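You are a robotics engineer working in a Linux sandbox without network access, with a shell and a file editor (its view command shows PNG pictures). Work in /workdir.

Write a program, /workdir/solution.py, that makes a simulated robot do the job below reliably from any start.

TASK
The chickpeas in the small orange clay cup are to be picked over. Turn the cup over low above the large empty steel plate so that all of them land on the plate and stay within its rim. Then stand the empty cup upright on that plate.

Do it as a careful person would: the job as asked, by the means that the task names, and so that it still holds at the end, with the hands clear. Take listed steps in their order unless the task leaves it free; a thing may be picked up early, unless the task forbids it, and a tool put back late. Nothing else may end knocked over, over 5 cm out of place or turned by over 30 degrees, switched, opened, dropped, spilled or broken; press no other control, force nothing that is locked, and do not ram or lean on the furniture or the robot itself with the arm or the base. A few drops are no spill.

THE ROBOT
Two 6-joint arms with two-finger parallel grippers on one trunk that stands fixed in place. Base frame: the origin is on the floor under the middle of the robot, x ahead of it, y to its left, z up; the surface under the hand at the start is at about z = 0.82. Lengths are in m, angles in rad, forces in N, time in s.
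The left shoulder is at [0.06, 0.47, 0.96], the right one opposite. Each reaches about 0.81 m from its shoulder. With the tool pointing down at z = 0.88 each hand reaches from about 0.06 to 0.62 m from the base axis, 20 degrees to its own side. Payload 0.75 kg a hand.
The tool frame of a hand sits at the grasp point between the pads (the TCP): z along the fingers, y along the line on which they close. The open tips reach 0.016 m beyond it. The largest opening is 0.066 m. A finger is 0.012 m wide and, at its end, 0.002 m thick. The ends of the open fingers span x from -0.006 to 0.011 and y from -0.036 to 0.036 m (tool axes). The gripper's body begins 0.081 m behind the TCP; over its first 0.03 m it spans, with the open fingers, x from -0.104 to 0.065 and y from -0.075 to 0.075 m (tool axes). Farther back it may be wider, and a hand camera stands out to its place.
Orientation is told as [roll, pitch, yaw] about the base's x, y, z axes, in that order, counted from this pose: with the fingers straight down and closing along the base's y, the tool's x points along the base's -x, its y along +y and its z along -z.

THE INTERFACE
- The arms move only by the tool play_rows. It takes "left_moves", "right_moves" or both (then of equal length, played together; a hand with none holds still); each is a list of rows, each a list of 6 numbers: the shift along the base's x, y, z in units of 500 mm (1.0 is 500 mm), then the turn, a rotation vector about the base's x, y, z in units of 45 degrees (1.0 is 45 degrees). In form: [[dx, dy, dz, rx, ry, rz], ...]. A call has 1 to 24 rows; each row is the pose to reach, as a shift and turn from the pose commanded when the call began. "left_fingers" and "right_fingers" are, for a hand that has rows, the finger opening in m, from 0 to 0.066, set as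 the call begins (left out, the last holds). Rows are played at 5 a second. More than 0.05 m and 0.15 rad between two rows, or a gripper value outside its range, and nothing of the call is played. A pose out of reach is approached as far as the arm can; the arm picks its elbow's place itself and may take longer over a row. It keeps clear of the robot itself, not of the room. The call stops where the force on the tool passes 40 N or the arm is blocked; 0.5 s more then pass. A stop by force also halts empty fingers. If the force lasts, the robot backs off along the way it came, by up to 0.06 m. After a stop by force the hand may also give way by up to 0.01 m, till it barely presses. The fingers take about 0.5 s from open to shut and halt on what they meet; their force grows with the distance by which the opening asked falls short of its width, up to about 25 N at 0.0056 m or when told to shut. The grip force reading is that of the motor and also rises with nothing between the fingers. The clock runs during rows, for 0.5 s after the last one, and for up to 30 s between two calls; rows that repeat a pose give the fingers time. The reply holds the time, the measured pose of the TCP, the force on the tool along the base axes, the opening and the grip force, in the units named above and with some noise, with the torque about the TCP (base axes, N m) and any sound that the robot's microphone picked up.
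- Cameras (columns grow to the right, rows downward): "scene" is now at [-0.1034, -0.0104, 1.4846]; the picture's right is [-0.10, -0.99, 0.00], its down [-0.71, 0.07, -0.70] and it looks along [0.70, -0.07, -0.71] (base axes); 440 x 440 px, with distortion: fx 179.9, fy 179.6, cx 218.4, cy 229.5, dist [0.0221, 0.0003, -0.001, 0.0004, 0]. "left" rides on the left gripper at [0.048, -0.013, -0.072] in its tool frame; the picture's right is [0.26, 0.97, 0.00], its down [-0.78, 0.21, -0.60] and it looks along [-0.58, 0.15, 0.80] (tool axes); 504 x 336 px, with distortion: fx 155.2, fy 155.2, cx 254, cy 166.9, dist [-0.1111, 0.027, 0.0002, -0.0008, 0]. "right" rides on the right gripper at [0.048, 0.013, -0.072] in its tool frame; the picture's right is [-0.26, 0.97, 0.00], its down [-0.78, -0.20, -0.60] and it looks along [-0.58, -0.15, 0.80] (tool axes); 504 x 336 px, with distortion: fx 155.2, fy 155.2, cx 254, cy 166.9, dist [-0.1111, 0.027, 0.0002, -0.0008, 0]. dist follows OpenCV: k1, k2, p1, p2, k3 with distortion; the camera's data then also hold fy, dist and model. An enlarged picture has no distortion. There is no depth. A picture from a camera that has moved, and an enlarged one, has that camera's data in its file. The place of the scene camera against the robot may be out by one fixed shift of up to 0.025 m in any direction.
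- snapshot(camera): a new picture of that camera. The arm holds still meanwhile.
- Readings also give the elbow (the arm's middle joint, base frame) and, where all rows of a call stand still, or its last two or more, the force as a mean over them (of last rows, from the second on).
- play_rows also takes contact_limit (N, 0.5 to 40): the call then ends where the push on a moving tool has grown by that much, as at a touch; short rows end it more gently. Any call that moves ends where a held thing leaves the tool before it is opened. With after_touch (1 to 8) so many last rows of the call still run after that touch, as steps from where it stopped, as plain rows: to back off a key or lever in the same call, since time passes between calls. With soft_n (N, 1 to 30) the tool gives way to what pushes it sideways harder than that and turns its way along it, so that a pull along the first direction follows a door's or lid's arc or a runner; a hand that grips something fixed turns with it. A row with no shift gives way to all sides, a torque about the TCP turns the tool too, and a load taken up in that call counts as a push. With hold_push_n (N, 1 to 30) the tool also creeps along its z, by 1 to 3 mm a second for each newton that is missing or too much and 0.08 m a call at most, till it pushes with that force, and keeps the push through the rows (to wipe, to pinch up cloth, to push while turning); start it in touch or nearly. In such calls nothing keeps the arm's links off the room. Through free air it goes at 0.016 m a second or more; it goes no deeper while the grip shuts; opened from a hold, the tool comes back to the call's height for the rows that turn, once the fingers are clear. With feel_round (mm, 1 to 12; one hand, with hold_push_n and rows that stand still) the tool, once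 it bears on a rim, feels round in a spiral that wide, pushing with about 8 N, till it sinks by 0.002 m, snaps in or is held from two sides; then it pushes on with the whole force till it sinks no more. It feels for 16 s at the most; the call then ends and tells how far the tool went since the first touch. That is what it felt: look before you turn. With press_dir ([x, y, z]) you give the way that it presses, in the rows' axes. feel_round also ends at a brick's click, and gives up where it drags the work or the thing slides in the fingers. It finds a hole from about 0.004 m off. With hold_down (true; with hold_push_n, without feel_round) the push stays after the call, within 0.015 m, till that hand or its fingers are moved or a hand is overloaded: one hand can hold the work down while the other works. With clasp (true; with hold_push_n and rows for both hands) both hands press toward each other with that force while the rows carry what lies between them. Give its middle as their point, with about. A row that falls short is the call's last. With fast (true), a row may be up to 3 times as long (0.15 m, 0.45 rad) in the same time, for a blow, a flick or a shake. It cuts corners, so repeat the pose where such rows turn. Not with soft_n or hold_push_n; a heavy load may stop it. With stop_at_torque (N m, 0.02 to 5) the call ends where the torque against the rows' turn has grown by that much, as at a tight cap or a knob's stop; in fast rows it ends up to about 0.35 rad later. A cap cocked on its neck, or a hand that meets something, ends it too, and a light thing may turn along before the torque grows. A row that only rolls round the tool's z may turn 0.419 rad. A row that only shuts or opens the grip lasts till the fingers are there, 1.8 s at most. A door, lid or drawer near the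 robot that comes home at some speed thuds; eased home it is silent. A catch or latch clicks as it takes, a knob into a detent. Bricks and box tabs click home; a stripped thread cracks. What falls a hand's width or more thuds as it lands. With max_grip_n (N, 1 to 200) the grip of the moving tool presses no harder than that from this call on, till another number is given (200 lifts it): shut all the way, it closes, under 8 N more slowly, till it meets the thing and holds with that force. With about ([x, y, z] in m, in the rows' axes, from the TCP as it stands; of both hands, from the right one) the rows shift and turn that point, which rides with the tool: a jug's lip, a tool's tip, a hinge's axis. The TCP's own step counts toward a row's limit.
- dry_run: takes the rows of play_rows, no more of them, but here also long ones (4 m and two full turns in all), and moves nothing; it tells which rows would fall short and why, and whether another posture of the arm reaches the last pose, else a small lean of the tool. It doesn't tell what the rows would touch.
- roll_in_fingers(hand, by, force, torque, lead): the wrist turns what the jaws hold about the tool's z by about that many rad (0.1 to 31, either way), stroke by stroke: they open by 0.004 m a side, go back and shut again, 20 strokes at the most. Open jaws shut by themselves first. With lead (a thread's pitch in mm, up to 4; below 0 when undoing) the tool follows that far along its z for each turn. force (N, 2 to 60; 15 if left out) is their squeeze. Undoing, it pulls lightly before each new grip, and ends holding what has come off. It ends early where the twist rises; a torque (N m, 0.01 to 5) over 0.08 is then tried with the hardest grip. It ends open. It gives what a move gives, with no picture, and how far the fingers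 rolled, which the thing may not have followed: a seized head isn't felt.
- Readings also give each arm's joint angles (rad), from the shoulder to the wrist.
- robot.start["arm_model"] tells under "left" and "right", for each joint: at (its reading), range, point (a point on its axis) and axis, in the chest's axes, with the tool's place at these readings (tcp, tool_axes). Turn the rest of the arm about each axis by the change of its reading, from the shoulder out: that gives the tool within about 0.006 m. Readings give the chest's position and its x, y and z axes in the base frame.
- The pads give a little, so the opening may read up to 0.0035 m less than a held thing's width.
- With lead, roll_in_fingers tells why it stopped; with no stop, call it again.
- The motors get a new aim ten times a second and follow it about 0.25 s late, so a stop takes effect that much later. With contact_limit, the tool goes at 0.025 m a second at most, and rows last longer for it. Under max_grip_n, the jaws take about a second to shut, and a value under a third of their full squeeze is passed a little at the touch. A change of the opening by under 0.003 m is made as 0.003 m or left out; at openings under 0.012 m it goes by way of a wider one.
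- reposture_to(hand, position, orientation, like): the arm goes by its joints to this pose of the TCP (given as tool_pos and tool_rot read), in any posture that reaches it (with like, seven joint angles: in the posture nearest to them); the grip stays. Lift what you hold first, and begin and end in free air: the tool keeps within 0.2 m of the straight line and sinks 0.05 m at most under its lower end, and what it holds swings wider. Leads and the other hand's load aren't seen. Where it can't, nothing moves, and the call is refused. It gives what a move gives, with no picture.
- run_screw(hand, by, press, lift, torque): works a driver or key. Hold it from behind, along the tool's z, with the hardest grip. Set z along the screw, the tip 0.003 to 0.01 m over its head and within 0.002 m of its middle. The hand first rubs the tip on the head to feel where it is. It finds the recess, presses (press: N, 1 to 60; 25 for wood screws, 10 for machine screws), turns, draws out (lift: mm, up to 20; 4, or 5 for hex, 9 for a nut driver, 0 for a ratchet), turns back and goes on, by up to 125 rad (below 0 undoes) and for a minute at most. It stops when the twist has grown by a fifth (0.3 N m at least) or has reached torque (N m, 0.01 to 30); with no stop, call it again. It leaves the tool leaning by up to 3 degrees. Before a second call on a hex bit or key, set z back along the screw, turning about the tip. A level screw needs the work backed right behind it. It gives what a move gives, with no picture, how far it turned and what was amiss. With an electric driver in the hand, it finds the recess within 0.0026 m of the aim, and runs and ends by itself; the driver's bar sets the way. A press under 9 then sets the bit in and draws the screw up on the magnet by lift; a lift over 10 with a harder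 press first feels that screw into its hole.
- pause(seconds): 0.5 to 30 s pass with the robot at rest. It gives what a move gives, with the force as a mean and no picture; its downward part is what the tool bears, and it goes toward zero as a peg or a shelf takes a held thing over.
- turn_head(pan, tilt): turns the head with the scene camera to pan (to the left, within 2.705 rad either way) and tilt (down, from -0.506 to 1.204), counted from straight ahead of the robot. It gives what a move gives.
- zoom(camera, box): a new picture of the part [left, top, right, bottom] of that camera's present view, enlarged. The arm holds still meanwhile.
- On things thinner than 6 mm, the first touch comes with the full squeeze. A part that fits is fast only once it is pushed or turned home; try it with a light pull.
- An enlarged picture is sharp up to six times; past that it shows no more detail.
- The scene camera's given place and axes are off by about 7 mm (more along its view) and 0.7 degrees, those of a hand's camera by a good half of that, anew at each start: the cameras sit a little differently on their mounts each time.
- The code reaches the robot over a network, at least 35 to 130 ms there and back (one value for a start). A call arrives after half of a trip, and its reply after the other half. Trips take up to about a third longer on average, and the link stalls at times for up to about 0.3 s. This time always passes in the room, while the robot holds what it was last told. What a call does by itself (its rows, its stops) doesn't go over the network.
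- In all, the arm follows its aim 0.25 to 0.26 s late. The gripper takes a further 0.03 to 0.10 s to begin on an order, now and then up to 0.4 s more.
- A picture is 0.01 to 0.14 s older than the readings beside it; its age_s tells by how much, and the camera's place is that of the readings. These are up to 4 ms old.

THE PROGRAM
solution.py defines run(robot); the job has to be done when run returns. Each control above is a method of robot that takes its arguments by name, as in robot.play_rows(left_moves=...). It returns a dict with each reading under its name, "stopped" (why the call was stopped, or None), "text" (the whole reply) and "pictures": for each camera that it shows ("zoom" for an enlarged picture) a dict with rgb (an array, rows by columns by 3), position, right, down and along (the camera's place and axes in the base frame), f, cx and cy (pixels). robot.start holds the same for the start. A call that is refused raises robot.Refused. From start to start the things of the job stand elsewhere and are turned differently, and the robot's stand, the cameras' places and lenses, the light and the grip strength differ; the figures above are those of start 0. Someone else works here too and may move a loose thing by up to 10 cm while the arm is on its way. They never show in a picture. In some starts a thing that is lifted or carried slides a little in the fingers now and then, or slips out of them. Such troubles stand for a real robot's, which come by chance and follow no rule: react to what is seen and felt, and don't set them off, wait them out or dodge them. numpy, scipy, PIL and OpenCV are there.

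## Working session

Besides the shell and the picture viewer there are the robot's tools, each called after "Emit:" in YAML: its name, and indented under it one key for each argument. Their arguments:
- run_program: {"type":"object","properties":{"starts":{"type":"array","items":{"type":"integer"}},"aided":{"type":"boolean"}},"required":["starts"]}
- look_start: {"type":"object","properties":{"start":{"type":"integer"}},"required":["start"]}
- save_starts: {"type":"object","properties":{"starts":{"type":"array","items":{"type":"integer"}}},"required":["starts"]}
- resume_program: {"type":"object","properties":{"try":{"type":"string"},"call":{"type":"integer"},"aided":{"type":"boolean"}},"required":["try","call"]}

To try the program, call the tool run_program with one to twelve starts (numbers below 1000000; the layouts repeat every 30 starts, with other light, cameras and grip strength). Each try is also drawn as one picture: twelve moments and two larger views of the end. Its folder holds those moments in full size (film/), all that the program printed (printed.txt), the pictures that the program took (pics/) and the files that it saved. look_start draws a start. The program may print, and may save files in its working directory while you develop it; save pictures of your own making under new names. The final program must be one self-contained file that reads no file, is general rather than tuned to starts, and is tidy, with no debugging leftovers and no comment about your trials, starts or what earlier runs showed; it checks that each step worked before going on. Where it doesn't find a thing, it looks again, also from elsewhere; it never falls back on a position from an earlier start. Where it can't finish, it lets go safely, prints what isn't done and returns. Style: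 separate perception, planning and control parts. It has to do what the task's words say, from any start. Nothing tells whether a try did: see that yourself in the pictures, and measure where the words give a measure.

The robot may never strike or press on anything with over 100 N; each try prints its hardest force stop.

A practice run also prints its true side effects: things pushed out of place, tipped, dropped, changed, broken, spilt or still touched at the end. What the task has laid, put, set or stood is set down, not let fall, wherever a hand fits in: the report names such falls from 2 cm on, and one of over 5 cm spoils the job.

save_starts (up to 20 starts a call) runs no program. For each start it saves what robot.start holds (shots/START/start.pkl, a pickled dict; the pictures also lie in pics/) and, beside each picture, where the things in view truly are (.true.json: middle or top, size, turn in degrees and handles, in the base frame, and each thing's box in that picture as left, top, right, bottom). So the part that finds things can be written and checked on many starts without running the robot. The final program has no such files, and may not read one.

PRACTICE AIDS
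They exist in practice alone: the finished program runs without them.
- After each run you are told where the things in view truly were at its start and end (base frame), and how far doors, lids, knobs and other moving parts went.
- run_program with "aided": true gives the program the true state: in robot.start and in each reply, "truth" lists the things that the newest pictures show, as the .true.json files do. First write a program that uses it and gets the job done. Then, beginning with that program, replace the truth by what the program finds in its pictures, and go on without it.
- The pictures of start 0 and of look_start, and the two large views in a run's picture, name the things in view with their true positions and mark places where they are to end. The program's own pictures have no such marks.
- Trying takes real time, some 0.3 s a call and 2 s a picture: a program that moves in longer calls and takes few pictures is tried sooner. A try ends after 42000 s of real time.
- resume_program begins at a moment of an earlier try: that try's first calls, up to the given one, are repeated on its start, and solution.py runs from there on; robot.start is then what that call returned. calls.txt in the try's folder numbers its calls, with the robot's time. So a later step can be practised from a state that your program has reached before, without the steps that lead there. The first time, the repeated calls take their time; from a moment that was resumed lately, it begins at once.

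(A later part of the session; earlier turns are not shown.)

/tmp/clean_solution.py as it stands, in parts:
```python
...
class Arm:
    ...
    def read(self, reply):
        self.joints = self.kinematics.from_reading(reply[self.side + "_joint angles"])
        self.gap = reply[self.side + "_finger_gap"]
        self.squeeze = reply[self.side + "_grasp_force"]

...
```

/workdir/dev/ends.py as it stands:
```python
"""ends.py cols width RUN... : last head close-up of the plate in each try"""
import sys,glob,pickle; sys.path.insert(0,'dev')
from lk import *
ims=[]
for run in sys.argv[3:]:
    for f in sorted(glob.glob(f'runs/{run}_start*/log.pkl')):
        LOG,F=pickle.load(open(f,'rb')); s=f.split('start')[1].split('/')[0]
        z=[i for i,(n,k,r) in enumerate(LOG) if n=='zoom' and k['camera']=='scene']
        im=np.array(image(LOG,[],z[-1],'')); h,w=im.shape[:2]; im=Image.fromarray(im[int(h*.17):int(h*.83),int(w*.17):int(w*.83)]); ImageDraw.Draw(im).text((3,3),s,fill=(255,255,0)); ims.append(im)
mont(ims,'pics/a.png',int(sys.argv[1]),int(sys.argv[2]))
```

View /workdir/pics/a.png

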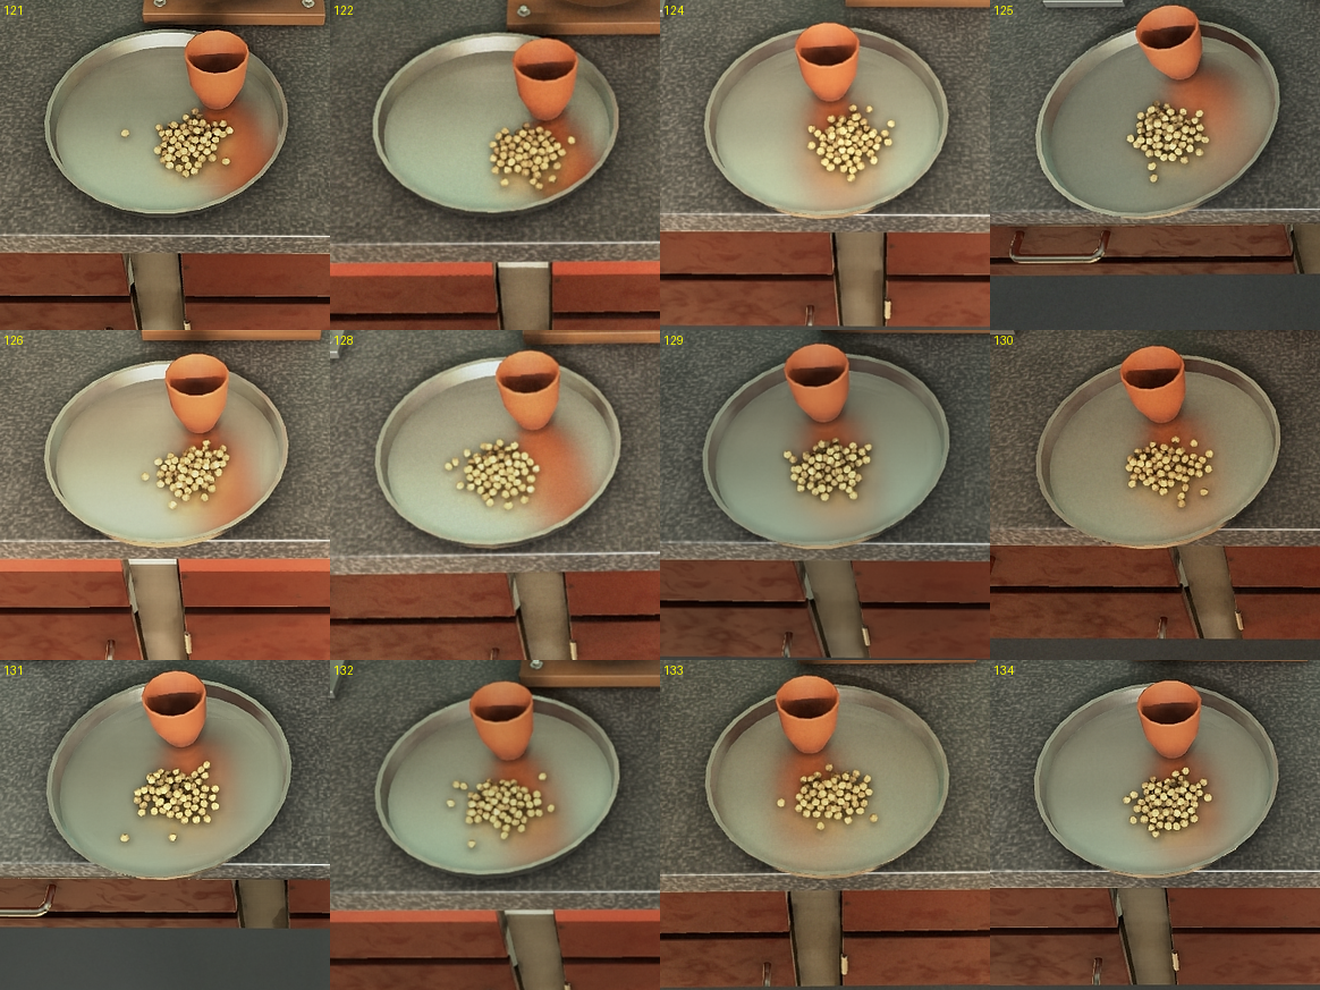

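Emit:
run_program:
  starts: [135,136,137,138,139,150,151,152,153,154,155,156]

```text
start 135: the program ran to its end; ended at 142 s after 115 calls; force stops 0; side effects: none; picture: runs/042_start135/film.png
truly, at the start (base frame, m): clay cup middle [0.295, -0.093, 0.855], turned 15.0 degrees; thali plate middle [0.405, 0.18, 0.833], turned 180.0 degrees; puri press lid middle [0.501, -0.29, 0.857], turned to -0.0 degrees (shut 0.0, open 105.0); churn crank middle [0.68, -0.004, 1.022], turned to -0.0 degrees (shut 0.0, open 360.0); hand mill crank middle [0.59, 0.316, 0.898], turned to -0.0 degrees (shut 0.0, open 360.0); churn pot middle [0.65, 0.05, 0.906], turned 180.0 degrees; churn paddle middle [0.65, 0.05, 0.889], turned to -0.0 degrees (shut 0.0, open 360.0); utensil drawer middle [0.443, -0.15, 0.679], slid to 0.0 (shut 0.0, open 0.336); churn head middle [0.702, 0.05, 1.066], slid to -0.0 (shut 0.0, open 0.14)
truly, at the end (base frame, m): clay cup middle [0.463, 0.169, 0.859], turned 53.0 degrees; thali plate middle [0.405, 0.18, 0.833], turned 180.0 degrees; dough ball middle [0.4, -0.54, 0.839]; thali plate middle [0.4, -0.57, 0.833], turned 180.0 degrees; dough ball middle [0.4, -0.6, 0.839]; puri press lid middle [0.501, -0.29, 0.857], turned to -0.0 degrees (shut 0.0, open 105.0); hand mill crank middle [0.59, 0.316, 0.898], turned to -0.0 degrees (shut 0.0, open 360.0); lime half middle [0.38, -0.77, 0.83], turned 180.0 degrees; steel tumbler middle [0.63, -0.59, 0.872], turned 180.0 degrees
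truly, parts that move: puri press lid turns from 0 (shut) to 105 (open) degrees: -0 at the start, -0 to -0 on the way, -0 at the end; churn crank turns from 0 (shut) to 360 (open) degrees: -0 at the start, -0 to -0 on the way, -0 at the end; hand mill crank turns from 0 (shut) to 360 (open) degrees: -0 at the start, -0 to -0 on the way, -0 at the end; churn paddle turns from 0 (shut) to 360 (open) degrees: -0 at the start, -0 to -0 on the way, -0 at the end; utensil drawer slides from 0 (shut) to 336 (open) mm: 0 at the start, 0 to 0 on the way, 0 at the end; churn head slides from 0 (shut) to 140 (open) mm: -0 at the start, -0 to -0 on the way, -0 at the end; masala drawer slides from 0 (shut) to 336 (open) mm: 0 at the start, 0 to 0 on the way, 0 at the end
Done.

start 136: the program ran to its end; ended at 187 s after 155 calls; force stops 0; side effects: none; picture: runs/042_start136/film.png
truly, at the start (base frame, m): clay cup middle [0.503, -0.064, 0.855], turned 8.0 degrees; thali plate middle [0.436, 0.134, 0.833], turned 177.0 degrees; hand mill crank middle [0.64, 0.316, 0.898], turned to -0.0 degrees (shut 0.0, open 360.0); puri press lid middle [0.551, -0.29, 0.857], turned to -0.0 degrees (shut 0.0, open 105.0)
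truly, at the end (base frame, m): clay cup middle [0.497, 0.153, 0.859], turned 58.0 degrees; thali plate middle [0.436, 0.134, 0.833], turned 177.0 degrees; dough ball middle [0.45, -0.54, 0.839]; thali plate middle [0.45, -0.57, 0.833], turned 180.0 degrees; dough ball middle [0.45, -0.6, 0.839]; puri press lid middle [0.551, -0.29, 0.857], turned to -0.0 degrees (shut 0.0, open 105.0); hand mill crank middle [0.64, 0.316, 0.898], turned to -0.0 degrees (shut 0.0, open 360.0)
truly, parts that move: hand mill crank turns from 0 (shut) to 360 (open) degrees: -0 at the start, -0 to -0 on the way, -0 at the end; puri press lid turns from 0 (shut) to 105 (open) degrees: -0 at the start, -0 to -0 on the way, -0 at the end; churn crank turns from 0 (shut) to 360 (open) degrees: -0 at the start, -0 to -0 on the way, -0 at the end; churn paddle turns from 0 (shut) to 360 (open) degrees: -0 at the start, -0 to -0 on the way, -0 at the end; utensil drawer slides from 0 (shut) to 336 (open) mm: 0 at the start, 0 to 0 on the way, 0 at the end; churn head slides from 0 (shut) to 140 (open) mm: -0 at the start, -0 to -0 on the way, -0 at the end; masala drawer slides from 0 (shut) to 336 (open) mm: 0 at the start, 0 to 0 on the way, 0 at the end
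Done.

start 137: the program ran to its end; ended at 204 s after 165 calls; force stops 0; side effects: none; picture: runs/042_start137/film.png
truly, at the start (base frame, m): clay cup middle [0.488, -0.226, 0.855], turned -162.0 degrees; thali plate middle [0.414, 0.14, 0.833], turned -4.0 degrees; puri press lid middle [0.551, -0.34, 0.857], turned to -0.0 degrees (shut 0.0, open 105.0); hand mill crank middle [0.64, 0.266, 0.898], turned to -0.0 degrees (shut 0.0, open 360.0)
truly, at the end (base frame, m): clay cup middle [0.472, 0.148, 0.859], turned -98.0 degrees; thali plate middle [0.414, 0.14, 0.833], turned -5.0 degrees; dough ball middle [0.45, -0.59, 0.839]; thali plate middle [0.45, -0.62, 0.833], turned -180.0 degrees; dough ball middle [0.45, -0.65, 0.839]; puri press lid middle [0.551, -0.34, 0.857], turned to -0.0 degrees (shut 0.0, open 105.0); hand mill crank middle [0.64, 0.266, 0.898], turned to -0.0 degrees (shut 0.0, open 360.0)
truly, parts that move: puri press lid turns from 0 (shut) to 105 (open) degrees: -0 at the start, -0 to -0 on the way, -0 at the end; hand mill crank turns from 0 (shut) to 360 (open) degrees: -0 at the start, -0 to -0 on the way, -0 at the end; churn paddle turns from 0 (shut) to 360 (open) degrees: -0 at the start, -0 to -0 on the way, -0 at the end; churn crank turns from 0 (shut) to 360 (open) degrees: -0 at the start, -0 to -0 on the way, -0 at the end; churn head slides from 0 (shut) to 140 (open) mm: -0 at the start, -0 to -0 on the way, -0 at the end; utensil drawer slides from 0 (shut) to 336 (open) mm: 0 at the start, 0 to 0 on the way, 0 at the end; masala drawer slides from 0 (shut) to 336 (open) mm: 0 at the start, 0 to 0 on the way, 0 at the end
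Done.

start 138: the program ran to its end; ended at 188 s after 150 calls; force stops 0; side effects: none; picture: runs/042_start138/film.png
truly, at the start (base frame, m): clay cup middle [0.487, -0.163, 0.855], turned 65.0 degrees; thali plate middle [0.491, 0.123, 0.833], turned 172.0 degrees; puri press lid middle [0.601, -0.29, 0.857], turned to -0.0 degrees (shut 0.0, open 105.0)
truly, at the end (base frame, m): clay cup middle [0.548, 0.113, 0.859], turned 94.0 degrees; thali plate middle [0.491, 0.123, 0.833], turned 172.0 degrees; dough ball middle [0.5, -0.54, 0.839]; thali plate middle [0.5, -0.57, 0.833], turned 180.0 degrees; dough ball middle [0.5, -0.6, 0.839]; puri press lid middle [0.601, -0.29, 0.857], turned to -0.0 degrees (shut 0.0, open 105.0)
truly, parts that move: puri press lid turns from 0 (shut) to 105 (open) degrees: -0 at the start, -0 to -0 on the way, -0 at the end; churn crank turns from 0 (shut) to 360 (open) degrees: -0 at the start, -0 to -0 on the way, -0 at the end; churn paddle turns from 0 (shut) to 360 (open) degrees: -0 at the start, -0 to -0 on the way, -0 at the end; utensil drawer slides from 0 (shut) to 336 (open) mm: 0 at the start, 0 to 0 on the way, 0 at the end; churn head slides from 0 (shut) to 140 (open) mm: -0 at the start, -0 to -0 on the way, -0 at the end; hand mill crank turns from 0 (shut) to 360 (open) degrees: -0 at the start, -0 to -0 on the way, -0 at the end; masala drawer slides from 0 (shut) to 336 (open) mm: 0 at the start, 0 to 0 on the way, 0 at the end
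Done.

start 139: the program ran to its end; ended at 188 s after 153 calls; force stops 0; side effects: none; picture: runs/042_start139/film.png
truly, at the start (base frame, m): clay cup middle [0.431, -0.129, 0.855], turned -6.0 degrees; thali plate middle [0.427, 0.16, 0.833], turned -17.0 degrees; puri press lid middle [0.551, -0.29, 0.857], turned to -0.0 degrees (shut 0.0, open 105.0); hand mill crank middle [0.64, 0.316, 0.898], turned to -0.0 degrees (shut 0.0, open 360.0)
truly, at the end (base frame, m): clay cup middle [0.475, 0.16, 0.859], turned -4.0 degrees; thali plate middle [0.427, 0.16, 0.833], turned -17.0 degrees; dough ball middle [0.45, -0.54, 0.839]; thali plate middle [0.45, -0.57, 0.833], turned 180.0 degrees; dough ball middle [0.45, -0.6, 0.839]; puri press lid middle [0.551, -0.29, 0.857], turned to -0.0 degrees (shut 0.0, open 105.0); hand mill crank middle [0.64, 0.316, 0.898], turned to -0.0 degrees (shut 0.0, open 360.0)
truly, parts that move: puri press lid turns from 0 (shut) to 105 (open) degrees: -0 at the start, -0 to -0 on the way, -0 at the end; hand mill crank turns from 0 (shut) to 360 (open) degrees: -0 at the start, -0 to -0 on the way, -0 at the end; churn crank turns from 0 (shut) to 360 (open) degrees: -0 at the start, -0 to -0 on the way, -0 at the end; churn paddle turns from 0 (shut) to 360 (open) degrees: -0 at the start, -0 to -0 on the way, -0 at the end; utensil drawer slides from 0 (shut) to 336 (open) mm: 0 at the start, 0 to 0 on the way, 0 at the end; churn head slides from 0 (shut) to 140 (open) mm: -0 at the start, -0 to -0 on the way, -0 at the end; masala drawer slides from 0 (shut) to 336 (open) mm: 0 at the start, 0 to 0 on the way, 0 at the end
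Done.

start 150: the program ran to its end; ended at 140 s after 114 calls; force stops 0; side effects: none; picture: runs/042_start150/film.png
truly, at the start (base frame, m): clay cup middle [0.561, -0.253, 0.855], turned -98.0 degrees; thali plate middle [0.408, 0.052, 0.833], turned 87.0 degrees; puri press lid middle [0.551, -0.39, 0.857], turned to -0.0 degrees (shut 0.0, open 105.0); hand mill crank middle [0.64, 0.216, 0.898], turned to -0.0 degrees (shut 0.0, open 360.0); churn crank middle [0.73, -0.104, 1.022], turned to -0.0 degrees (shut 0.0, open 360.0)
truly, at the end (base frame, m): clay cup middle [0.455, 0.051, 0.859], turned -20.0 degrees; thali plate middle [0.408, 0.052, 0.833], turned 87.0 degrees; puri press lid middle [0.551, -0.39, 0.857], turned to -0.0 degrees (shut 0.0, open 105.0); dough ball middle [0.45, -0.64, 0.839]; thali plate middle [0.45, -0.67, 0.833], turned 180.0 degrees; dough ball middle [0.45, -0.7, 0.839]
truly, parts that move: puri press lid turns from 0 (shut) to 105 (open) degrees: -0 at the start, -0 to -0 on the way, -0 at the end; hand mill crank turns from 0 (shut) to 360 (open) degrees: -0 at the start, -0 to -0 on the way, -0 at the end; churn crank turns from 0 (shut) to 360 (open) degrees: -0 at the start, -0 to -0 on the way, -0 at the end; churn paddle turns from 0 (shut) to 360 (open) degrees: -0 at the start, -0 to -0 on the way, -0 at the end; churn head slides from 0 (shut) to 140 (open) mm: -0 at the start, -0 to -0 on the way, -0 at the end; utensil drawer slides from 0 (shut) to 336 (open) mm: 0 at the start, 0 to 0 on the way, 0 at the end; masala drawer slides from 0 (shut) to 336 (open) mm: 0 at the start, 0 to 0 on the way, 0 at the end
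Done.

start 151: the program ran to its end; ended at 135 s after 106 calls; force stops 0; side effects: none; picture: runs/042_start151/film.png
truly, at the start (base frame, m): clay cup middle [0.446, -0.247, 0.855], turned 70.0 degrees; thali plate middle [0.439, 0.072, 0.833], turned 84.0 degrees; puri press lid middle [0.551, -0.34, 0.857], turned to -0.0 degrees (shut 0.0, open 105.0)
truly, at the end (base frame, m): clay cup middle [0.486, 0.052, 0.859], turned 151.0 degrees; thali plate middle [0.439, 0.072, 0.833], turned 84.0 degrees; dough ball middle [0.45, -0.59, 0.839]; thali plate middle [0.45, -0.62, 0.833], turned 180.0 degrees; dough ball middle [0.45, -0.65, 0.839]; puri press lid middle [0.551, -0.34, 0.857], turned to -0.0 degrees (shut 0.0, open 105.0)
truly, parts that move: puri press lid turns from 0 (shut) to 105 (open) degrees: -0 at the start, -0 to -0 on the way, -0 at the end; churn crank turns from 0 (shut) to 360 (open) degrees: -0 at the start, -0 to -0 on the way, -0 at the end; churn paddle turns from 0 (shut) to 360 (open) degrees: -0 at the start, -0 to -0 on the way, -0 at the end; churn head slides from 0 (shut) to 140 (open) mm: -0 at the start, -0 to -0 on the way, -0 at the end; utensil drawer slides from 0 (shut) to 336 (open) mm: 0 at the start, 0 to 0 on the way, 0 at the end; hand mill crank turns from 0 (shut) to 360 (open) degrees: -0 at the start, -0 to -0 on the way, -0 at the end; masala drawer slides from 0 (shut) to 336 (open) mm: 0 at the start, 0 to 0 on the way, 0 at the end
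Done.

start 152: the program ran to its end; ended at 125 s after 97 calls; force stops 0; side effects: none; picture: runs/042_start152/film.png
truly, at the start (base frame, m): clay cup middle [0.415, -0.17, 0.855], turned -135.0 degrees; thali plate middle [0.499, 0.066, 0.833], turned 3.0 degrees
truly, at the end (base frame, m): clay cup middle [0.539, 0.026, 0.859], turned -128.0 degrees; thali plate middle [0.499, 0.066, 0.833], turned 3.0 degrees; dough ball middle [0.5, -0.64, 0.839]; puri press lid middle [0.601, -0.39, 0.857], turned to -0.0 degrees (shut 0.0, open 105.0); thali plate middle [0.5, -0.67, 0.833], turned -180.0 degrees; dough ball middle [0.5, -0.7, 0.839]
truly, parts that move: puri press lid turns from 0 (shut) to 105 (open) degrees: -0 at the start, -0 to -0 on the way, -0 at the end; churn paddle turns from 0 (shut) to 360 (open) degrees: -0 at the start, -0 to -0 on the way, -0 at the end; churn crank turns from 0 (shut) to 360 (open) degrees: -0 at the start, -0 to -0 on the way, -0 at the end; churn head slides from 0 (shut) to 140 (open) mm: -0 at the start, -0 to -0 on the way, -0 at the end; hand mill crank turns from 0 (shut) to 360 (open) degrees: -0 at the start, -0 to -0 on the way, -0 at the end; utensil drawer slides from 0 (shut) to 336 (open) mm: 0 at the start, 0 to 0 on the way, 0 at the end; masala drawer slides from 0 (shut) to 336 (open) mm: 0 at the start, 0 to 0 on the way, 0 at the end; stove right knob turns from 0 (shut) to 150 (open) degrees: -0 at the start, -0 to -0 on the way, -0 at the end
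Done.

start 153: the program ran to its end; ended at 128 s after 99 calls; force stops 0; side effects: none; picture: runs/042_start153/film.png
truly, at the start (base frame, m): clay cup middle [0.476, -0.252, 0.855], turned -83.0 degrees; thali plate middle [0.467, 0.103, 0.833], turned 86.0 degrees; puri press lid middle [0.601, -0.34, 0.857], turned to -0.0 degrees (shut 0.0, open 105.0)
truly, at the end (base frame, m): clay cup middle [0.504, 0.064, 0.859], turned -3.0 degrees; thali plate middle [0.467, 0.103, 0.833], turned 86.0 degrees; dough ball middle [0.5, -0.59, 0.839]; thali plate middle [0.5, -0.62, 0.833], turned 180.0 degrees; dough ball middle [0.5, -0.65, 0.839]; puri press lid middle [0.601, -0.34, 0.857], turned to -0.0 degrees (shut 0.0, open 105.0)
truly, parts that move: puri press lid turns from 0 (shut) to 105 (open) degrees: -0 at the start, -0 to -0 on the way, -0 at the end; churn paddle turns from 0 (shut) to 360 (open) degrees: -0 at the start, -0 to -0 on the way, -0 at the end; churn crank turns from 0 (shut) to 360 (open) degrees: -0 at the start, -0 to -0 on the way, -0 at the end; churn head slides from 0 (shut) to 140 (open) mm: -0 at the start, -0 to -0 on the way, -0 at the end; utensil drawer slides from 0 (shut) to 336 (open) mm: 0 at the start, 0 to 0 on the way, 0 at the end; hand mill crank turns from 0 (shut) to 360 (open) degrees: -0 at the start, -0 to -0 on the way, -0 at the end; masala drawer slides from 0 (shut) to 336 (open) mm: 0 at the start, 0 to 0 on the way, 0 at the end
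Done.

start 154: the program ran to its end; ended at 142 s after 109 calls; force stops 0; side effects: none; picture: runs/042_start154/film.png
truly, at the start (base frame, m): clay cup middle [0.416, -0.165, 0.855], turned 160.0 degrees; thali plate middle [0.414, 0.073, 0.833], turned 77.0 degrees; puri press lid middle [0.551, -0.39, 0.857], turned to -0.0 degrees (shut 0.0, open 105.0); hand mill crank middle [0.64, 0.216, 0.898], turned to -0.0 degrees (shut 0.0, open 360.0)
truly, at the end (base frame, m): clay cup middle [0.463, 0.051, 0.859], turned -156.0 degrees; thali plate middle [0.414, 0.073, 0.833], turned 77.0 degrees; dough ball middle [0.45, -0.64, 0.839]; puri press lid middle [0.551, -0.39, 0.857], turned to -0.0 degrees (shut 0.0, open 105.0); thali plate middle [0.45, -0.67, 0.833], turned 180.0 degrees; dough ball middle [0.45, -0.7, 0.839]
truly, parts that move: puri press lid turns from 0 (shut) to 105 (open) degrees: -0 at the start, -0 to -0 on the way, -0 at the end; hand mill crank turns from 0 (shut) to 360 (open) degrees: -0 at the start, -0 to -0 on the way, -0 at the end; churn paddle turns from 0 (shut) to 360 (open) degrees: -0 at the start, -0 to -0 on the way, -0 at the end; churn crank turns from 0 (shut) to 360 (open) degrees: -0 at the start, -0 to -0 on the way, -0 at the end; churn head slides from 0 (shut) to 140 (open) mm: -0 at the start, -0 to -0 on the way, -0 at the end; utensil drawer slides from 0 (shut) to 336 (open) mm: 0 at the start, 0 to 0 on the way, 0 at the end; masala drawer slides from 0 (shut) to 336 (open) mm: 0 at the start, 0 to 0 on the way, 0 at the end
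Done.

start 155: the program ran to its end; ended at 145 s after 117 calls; force stops 0; side effects: none; picture: runs/042_start155/film.png
truly, at the start (base frame, m): clay cup middle [0.29, -0.082, 0.855], turned 140.0 degrees; thali plate middle [0.36, 0.247, 0.833], turned 3.0 degrees; hand mill crank middle [0.59, 0.266, 0.898], turned to -0.0 degrees (shut 0.0, open 360.0); churn crank middle [0.68, -0.054, 1.022], turned to -0.0 degrees (shut 0.0, open 360.0); churn pot middle [0.65, 0.0, 0.906], turned 180.0 degrees; churn paddle middle [0.65, 0.0, 0.889], turned to -0.0 degrees (shut 0.0, open 360.0); churn head middle [0.702, 0.0, 1.066], slid to -0.0 (shut 0.0, open 0.14); puri press lid middle [0.501, -0.34, 0.857], turned to -0.0 degrees (shut 0.0, open 105.0); masala drawer middle [0.444, 0.38, 0.679], slid to 0.0 (shut 0.0, open 0.336)
truly, at the end (base frame, m): clay cup middle [0.419, 0.246, 0.859], turned -176.0 degrees; thali plate middle [0.36, 0.247, 0.833], turned 3.0 degrees; dough ball middle [0.4, -0.59, 0.839]; puri press lid middle [0.501, -0.34, 0.857], turned to -0.0 degrees (shut 0.0, open 105.0); thali plate middle [0.4, -0.62, 0.833], turned 180.0 degrees; dough ball middle [0.4, -0.65, 0.839]; hand mill crank middle [0.59, 0.266, 0.898], turned to -0.0 degrees (shut 0.0, open 360.0)
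truly, parts that move: hand mill crank turns from 0 (shut) to 360 (open) degrees: -0 at the start, -0 to -0 on the way, -0 at the end; churn crank turns from 0 (shut) to 360 (open) degrees: -0 at the start, -0 to -0 on the way, -0 at the end; churn paddle turns from 0 (shut) to 360 (open) degrees: -0 at the start, -0 to -0 on the way, -0 at the end; churn head slides from 0 (shut) to 140 (open) mm: -0 at the start, -0 to -0 on the way, -0 at the end; puri press lid turns from 0 (shut) to 105 (open) degrees: -0 at the start, -0 to -0 on the way, -0 at the end; masala drawer slides from 0 (shut) to 336 (open) mm: 0 at the start, 0 to 0 on the way, 0 at the end; utensil drawer slides from 0 (shut) to 336 (open) mm: 0 at the start, 0 to 0 on the way, 0 at the end
Done.

start 156: the program ran to its end; ended at 136 s after 108 calls; force stops 0; side effects: none; picture: runs/042_start156/film.png
truly, at the start (base frame, m): clay cup middle [0.591, -0.128, 0.855], turned 50.0 degrees; thali plate middle [0.46, 0.067, 0.833], turned 179.0 degrees; puri press lid middle [0.601, -0.34, 0.857], turned to -0.0 degrees (shut 0.0, open 105.0)
truly, at the end (base frame, m): clay cup middle [0.509, 0.032, 0.859], turned 55.0 degrees; thali plate middle [0.46, 0.067, 0.833], turned 179.0 degrees; dough ball middle [0.5, -0.59, 0.839]; thali plate middle [0.5, -0.62, 0.833], turned 180.0 degrees; dough ball middle [0.5, -0.65, 0.839]; puri press lid middle [0.601, -0.34, 0.857], turned to -0.0 degrees (shut 0.0, open 105.0)
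truly, parts that move: puri press lid turns from 0 (shut) to 105 (open) degrees: -0 at the start, -0 to -0 on the way, -0 at the end; churn crank turns from 0 (shut) to 360 (open) degrees: -0 at the start, -0 to -0 on the way, -0 at the end; churn paddle turns from 0 (shut) to 360 (open) degrees: -0 at the start, -0 to -0 on the way, -0 at the end; utensil drawer slides from 0 (shut) to 336 (open) mm: 0 at the start, 0 to 0 on the way, 0 at the end; churn head slides from 0 (shut) to 140 (open) mm: -0 at the start, -0 to -0 on the way, -0 at the end; hand mill crank turns from 0 (shut) to 360 (open) degrees: -0 at the start, -0 to -0 on the way, -0 at the end; masala drawer slides from 0 (shut) to 336 (open) mm: 0 at the start, 0 to 0 on the way, 0 at the end
Done.
```

```bash
cd /workdir; python dev/ends.py 4 300 042; grep -H "!!\|SETBACK" runs/042_start*/trace.txt | cut -c1-200 | head; python - <<'E'
import re,glob
# pour geometry, from the traces: most tilt and the lowest point of the cup over the plate's floor
for f in sorted(glob.glob('/workdir/runs/04[012]_start*/trace.txt')):
    t=open(f).read()
    tl=[int(x) for x in re.findall(r'HELD.* tilt (\d+)',t)]
    room=re.findall(r'room (-?\d+)',t)
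    print(f.split('/')[-2][4:].replace('start',''),max(tl),room[-1],end=' | ')
E
```

```text
120 136 16 | 123 138 8 | 127 136 26 | 121 136 10 | 122 130 15 | 124 137 19 | 125 137 28 | 126 136 19 | 128 136 28 | 129 136 28 | 130 136 27 | 131 137 30 | 132 134 32 | 133 135 25 | 134 137 20 | 135 137 26 | 136 136 28 | 137 137 27 | 138 136 27 | 139 133 25 | 150 137 23 | 151 136 22 | 152 135 20 | 153 136 6 | 154 137 19 | 155 136 32 | 156 136 17 | 
```

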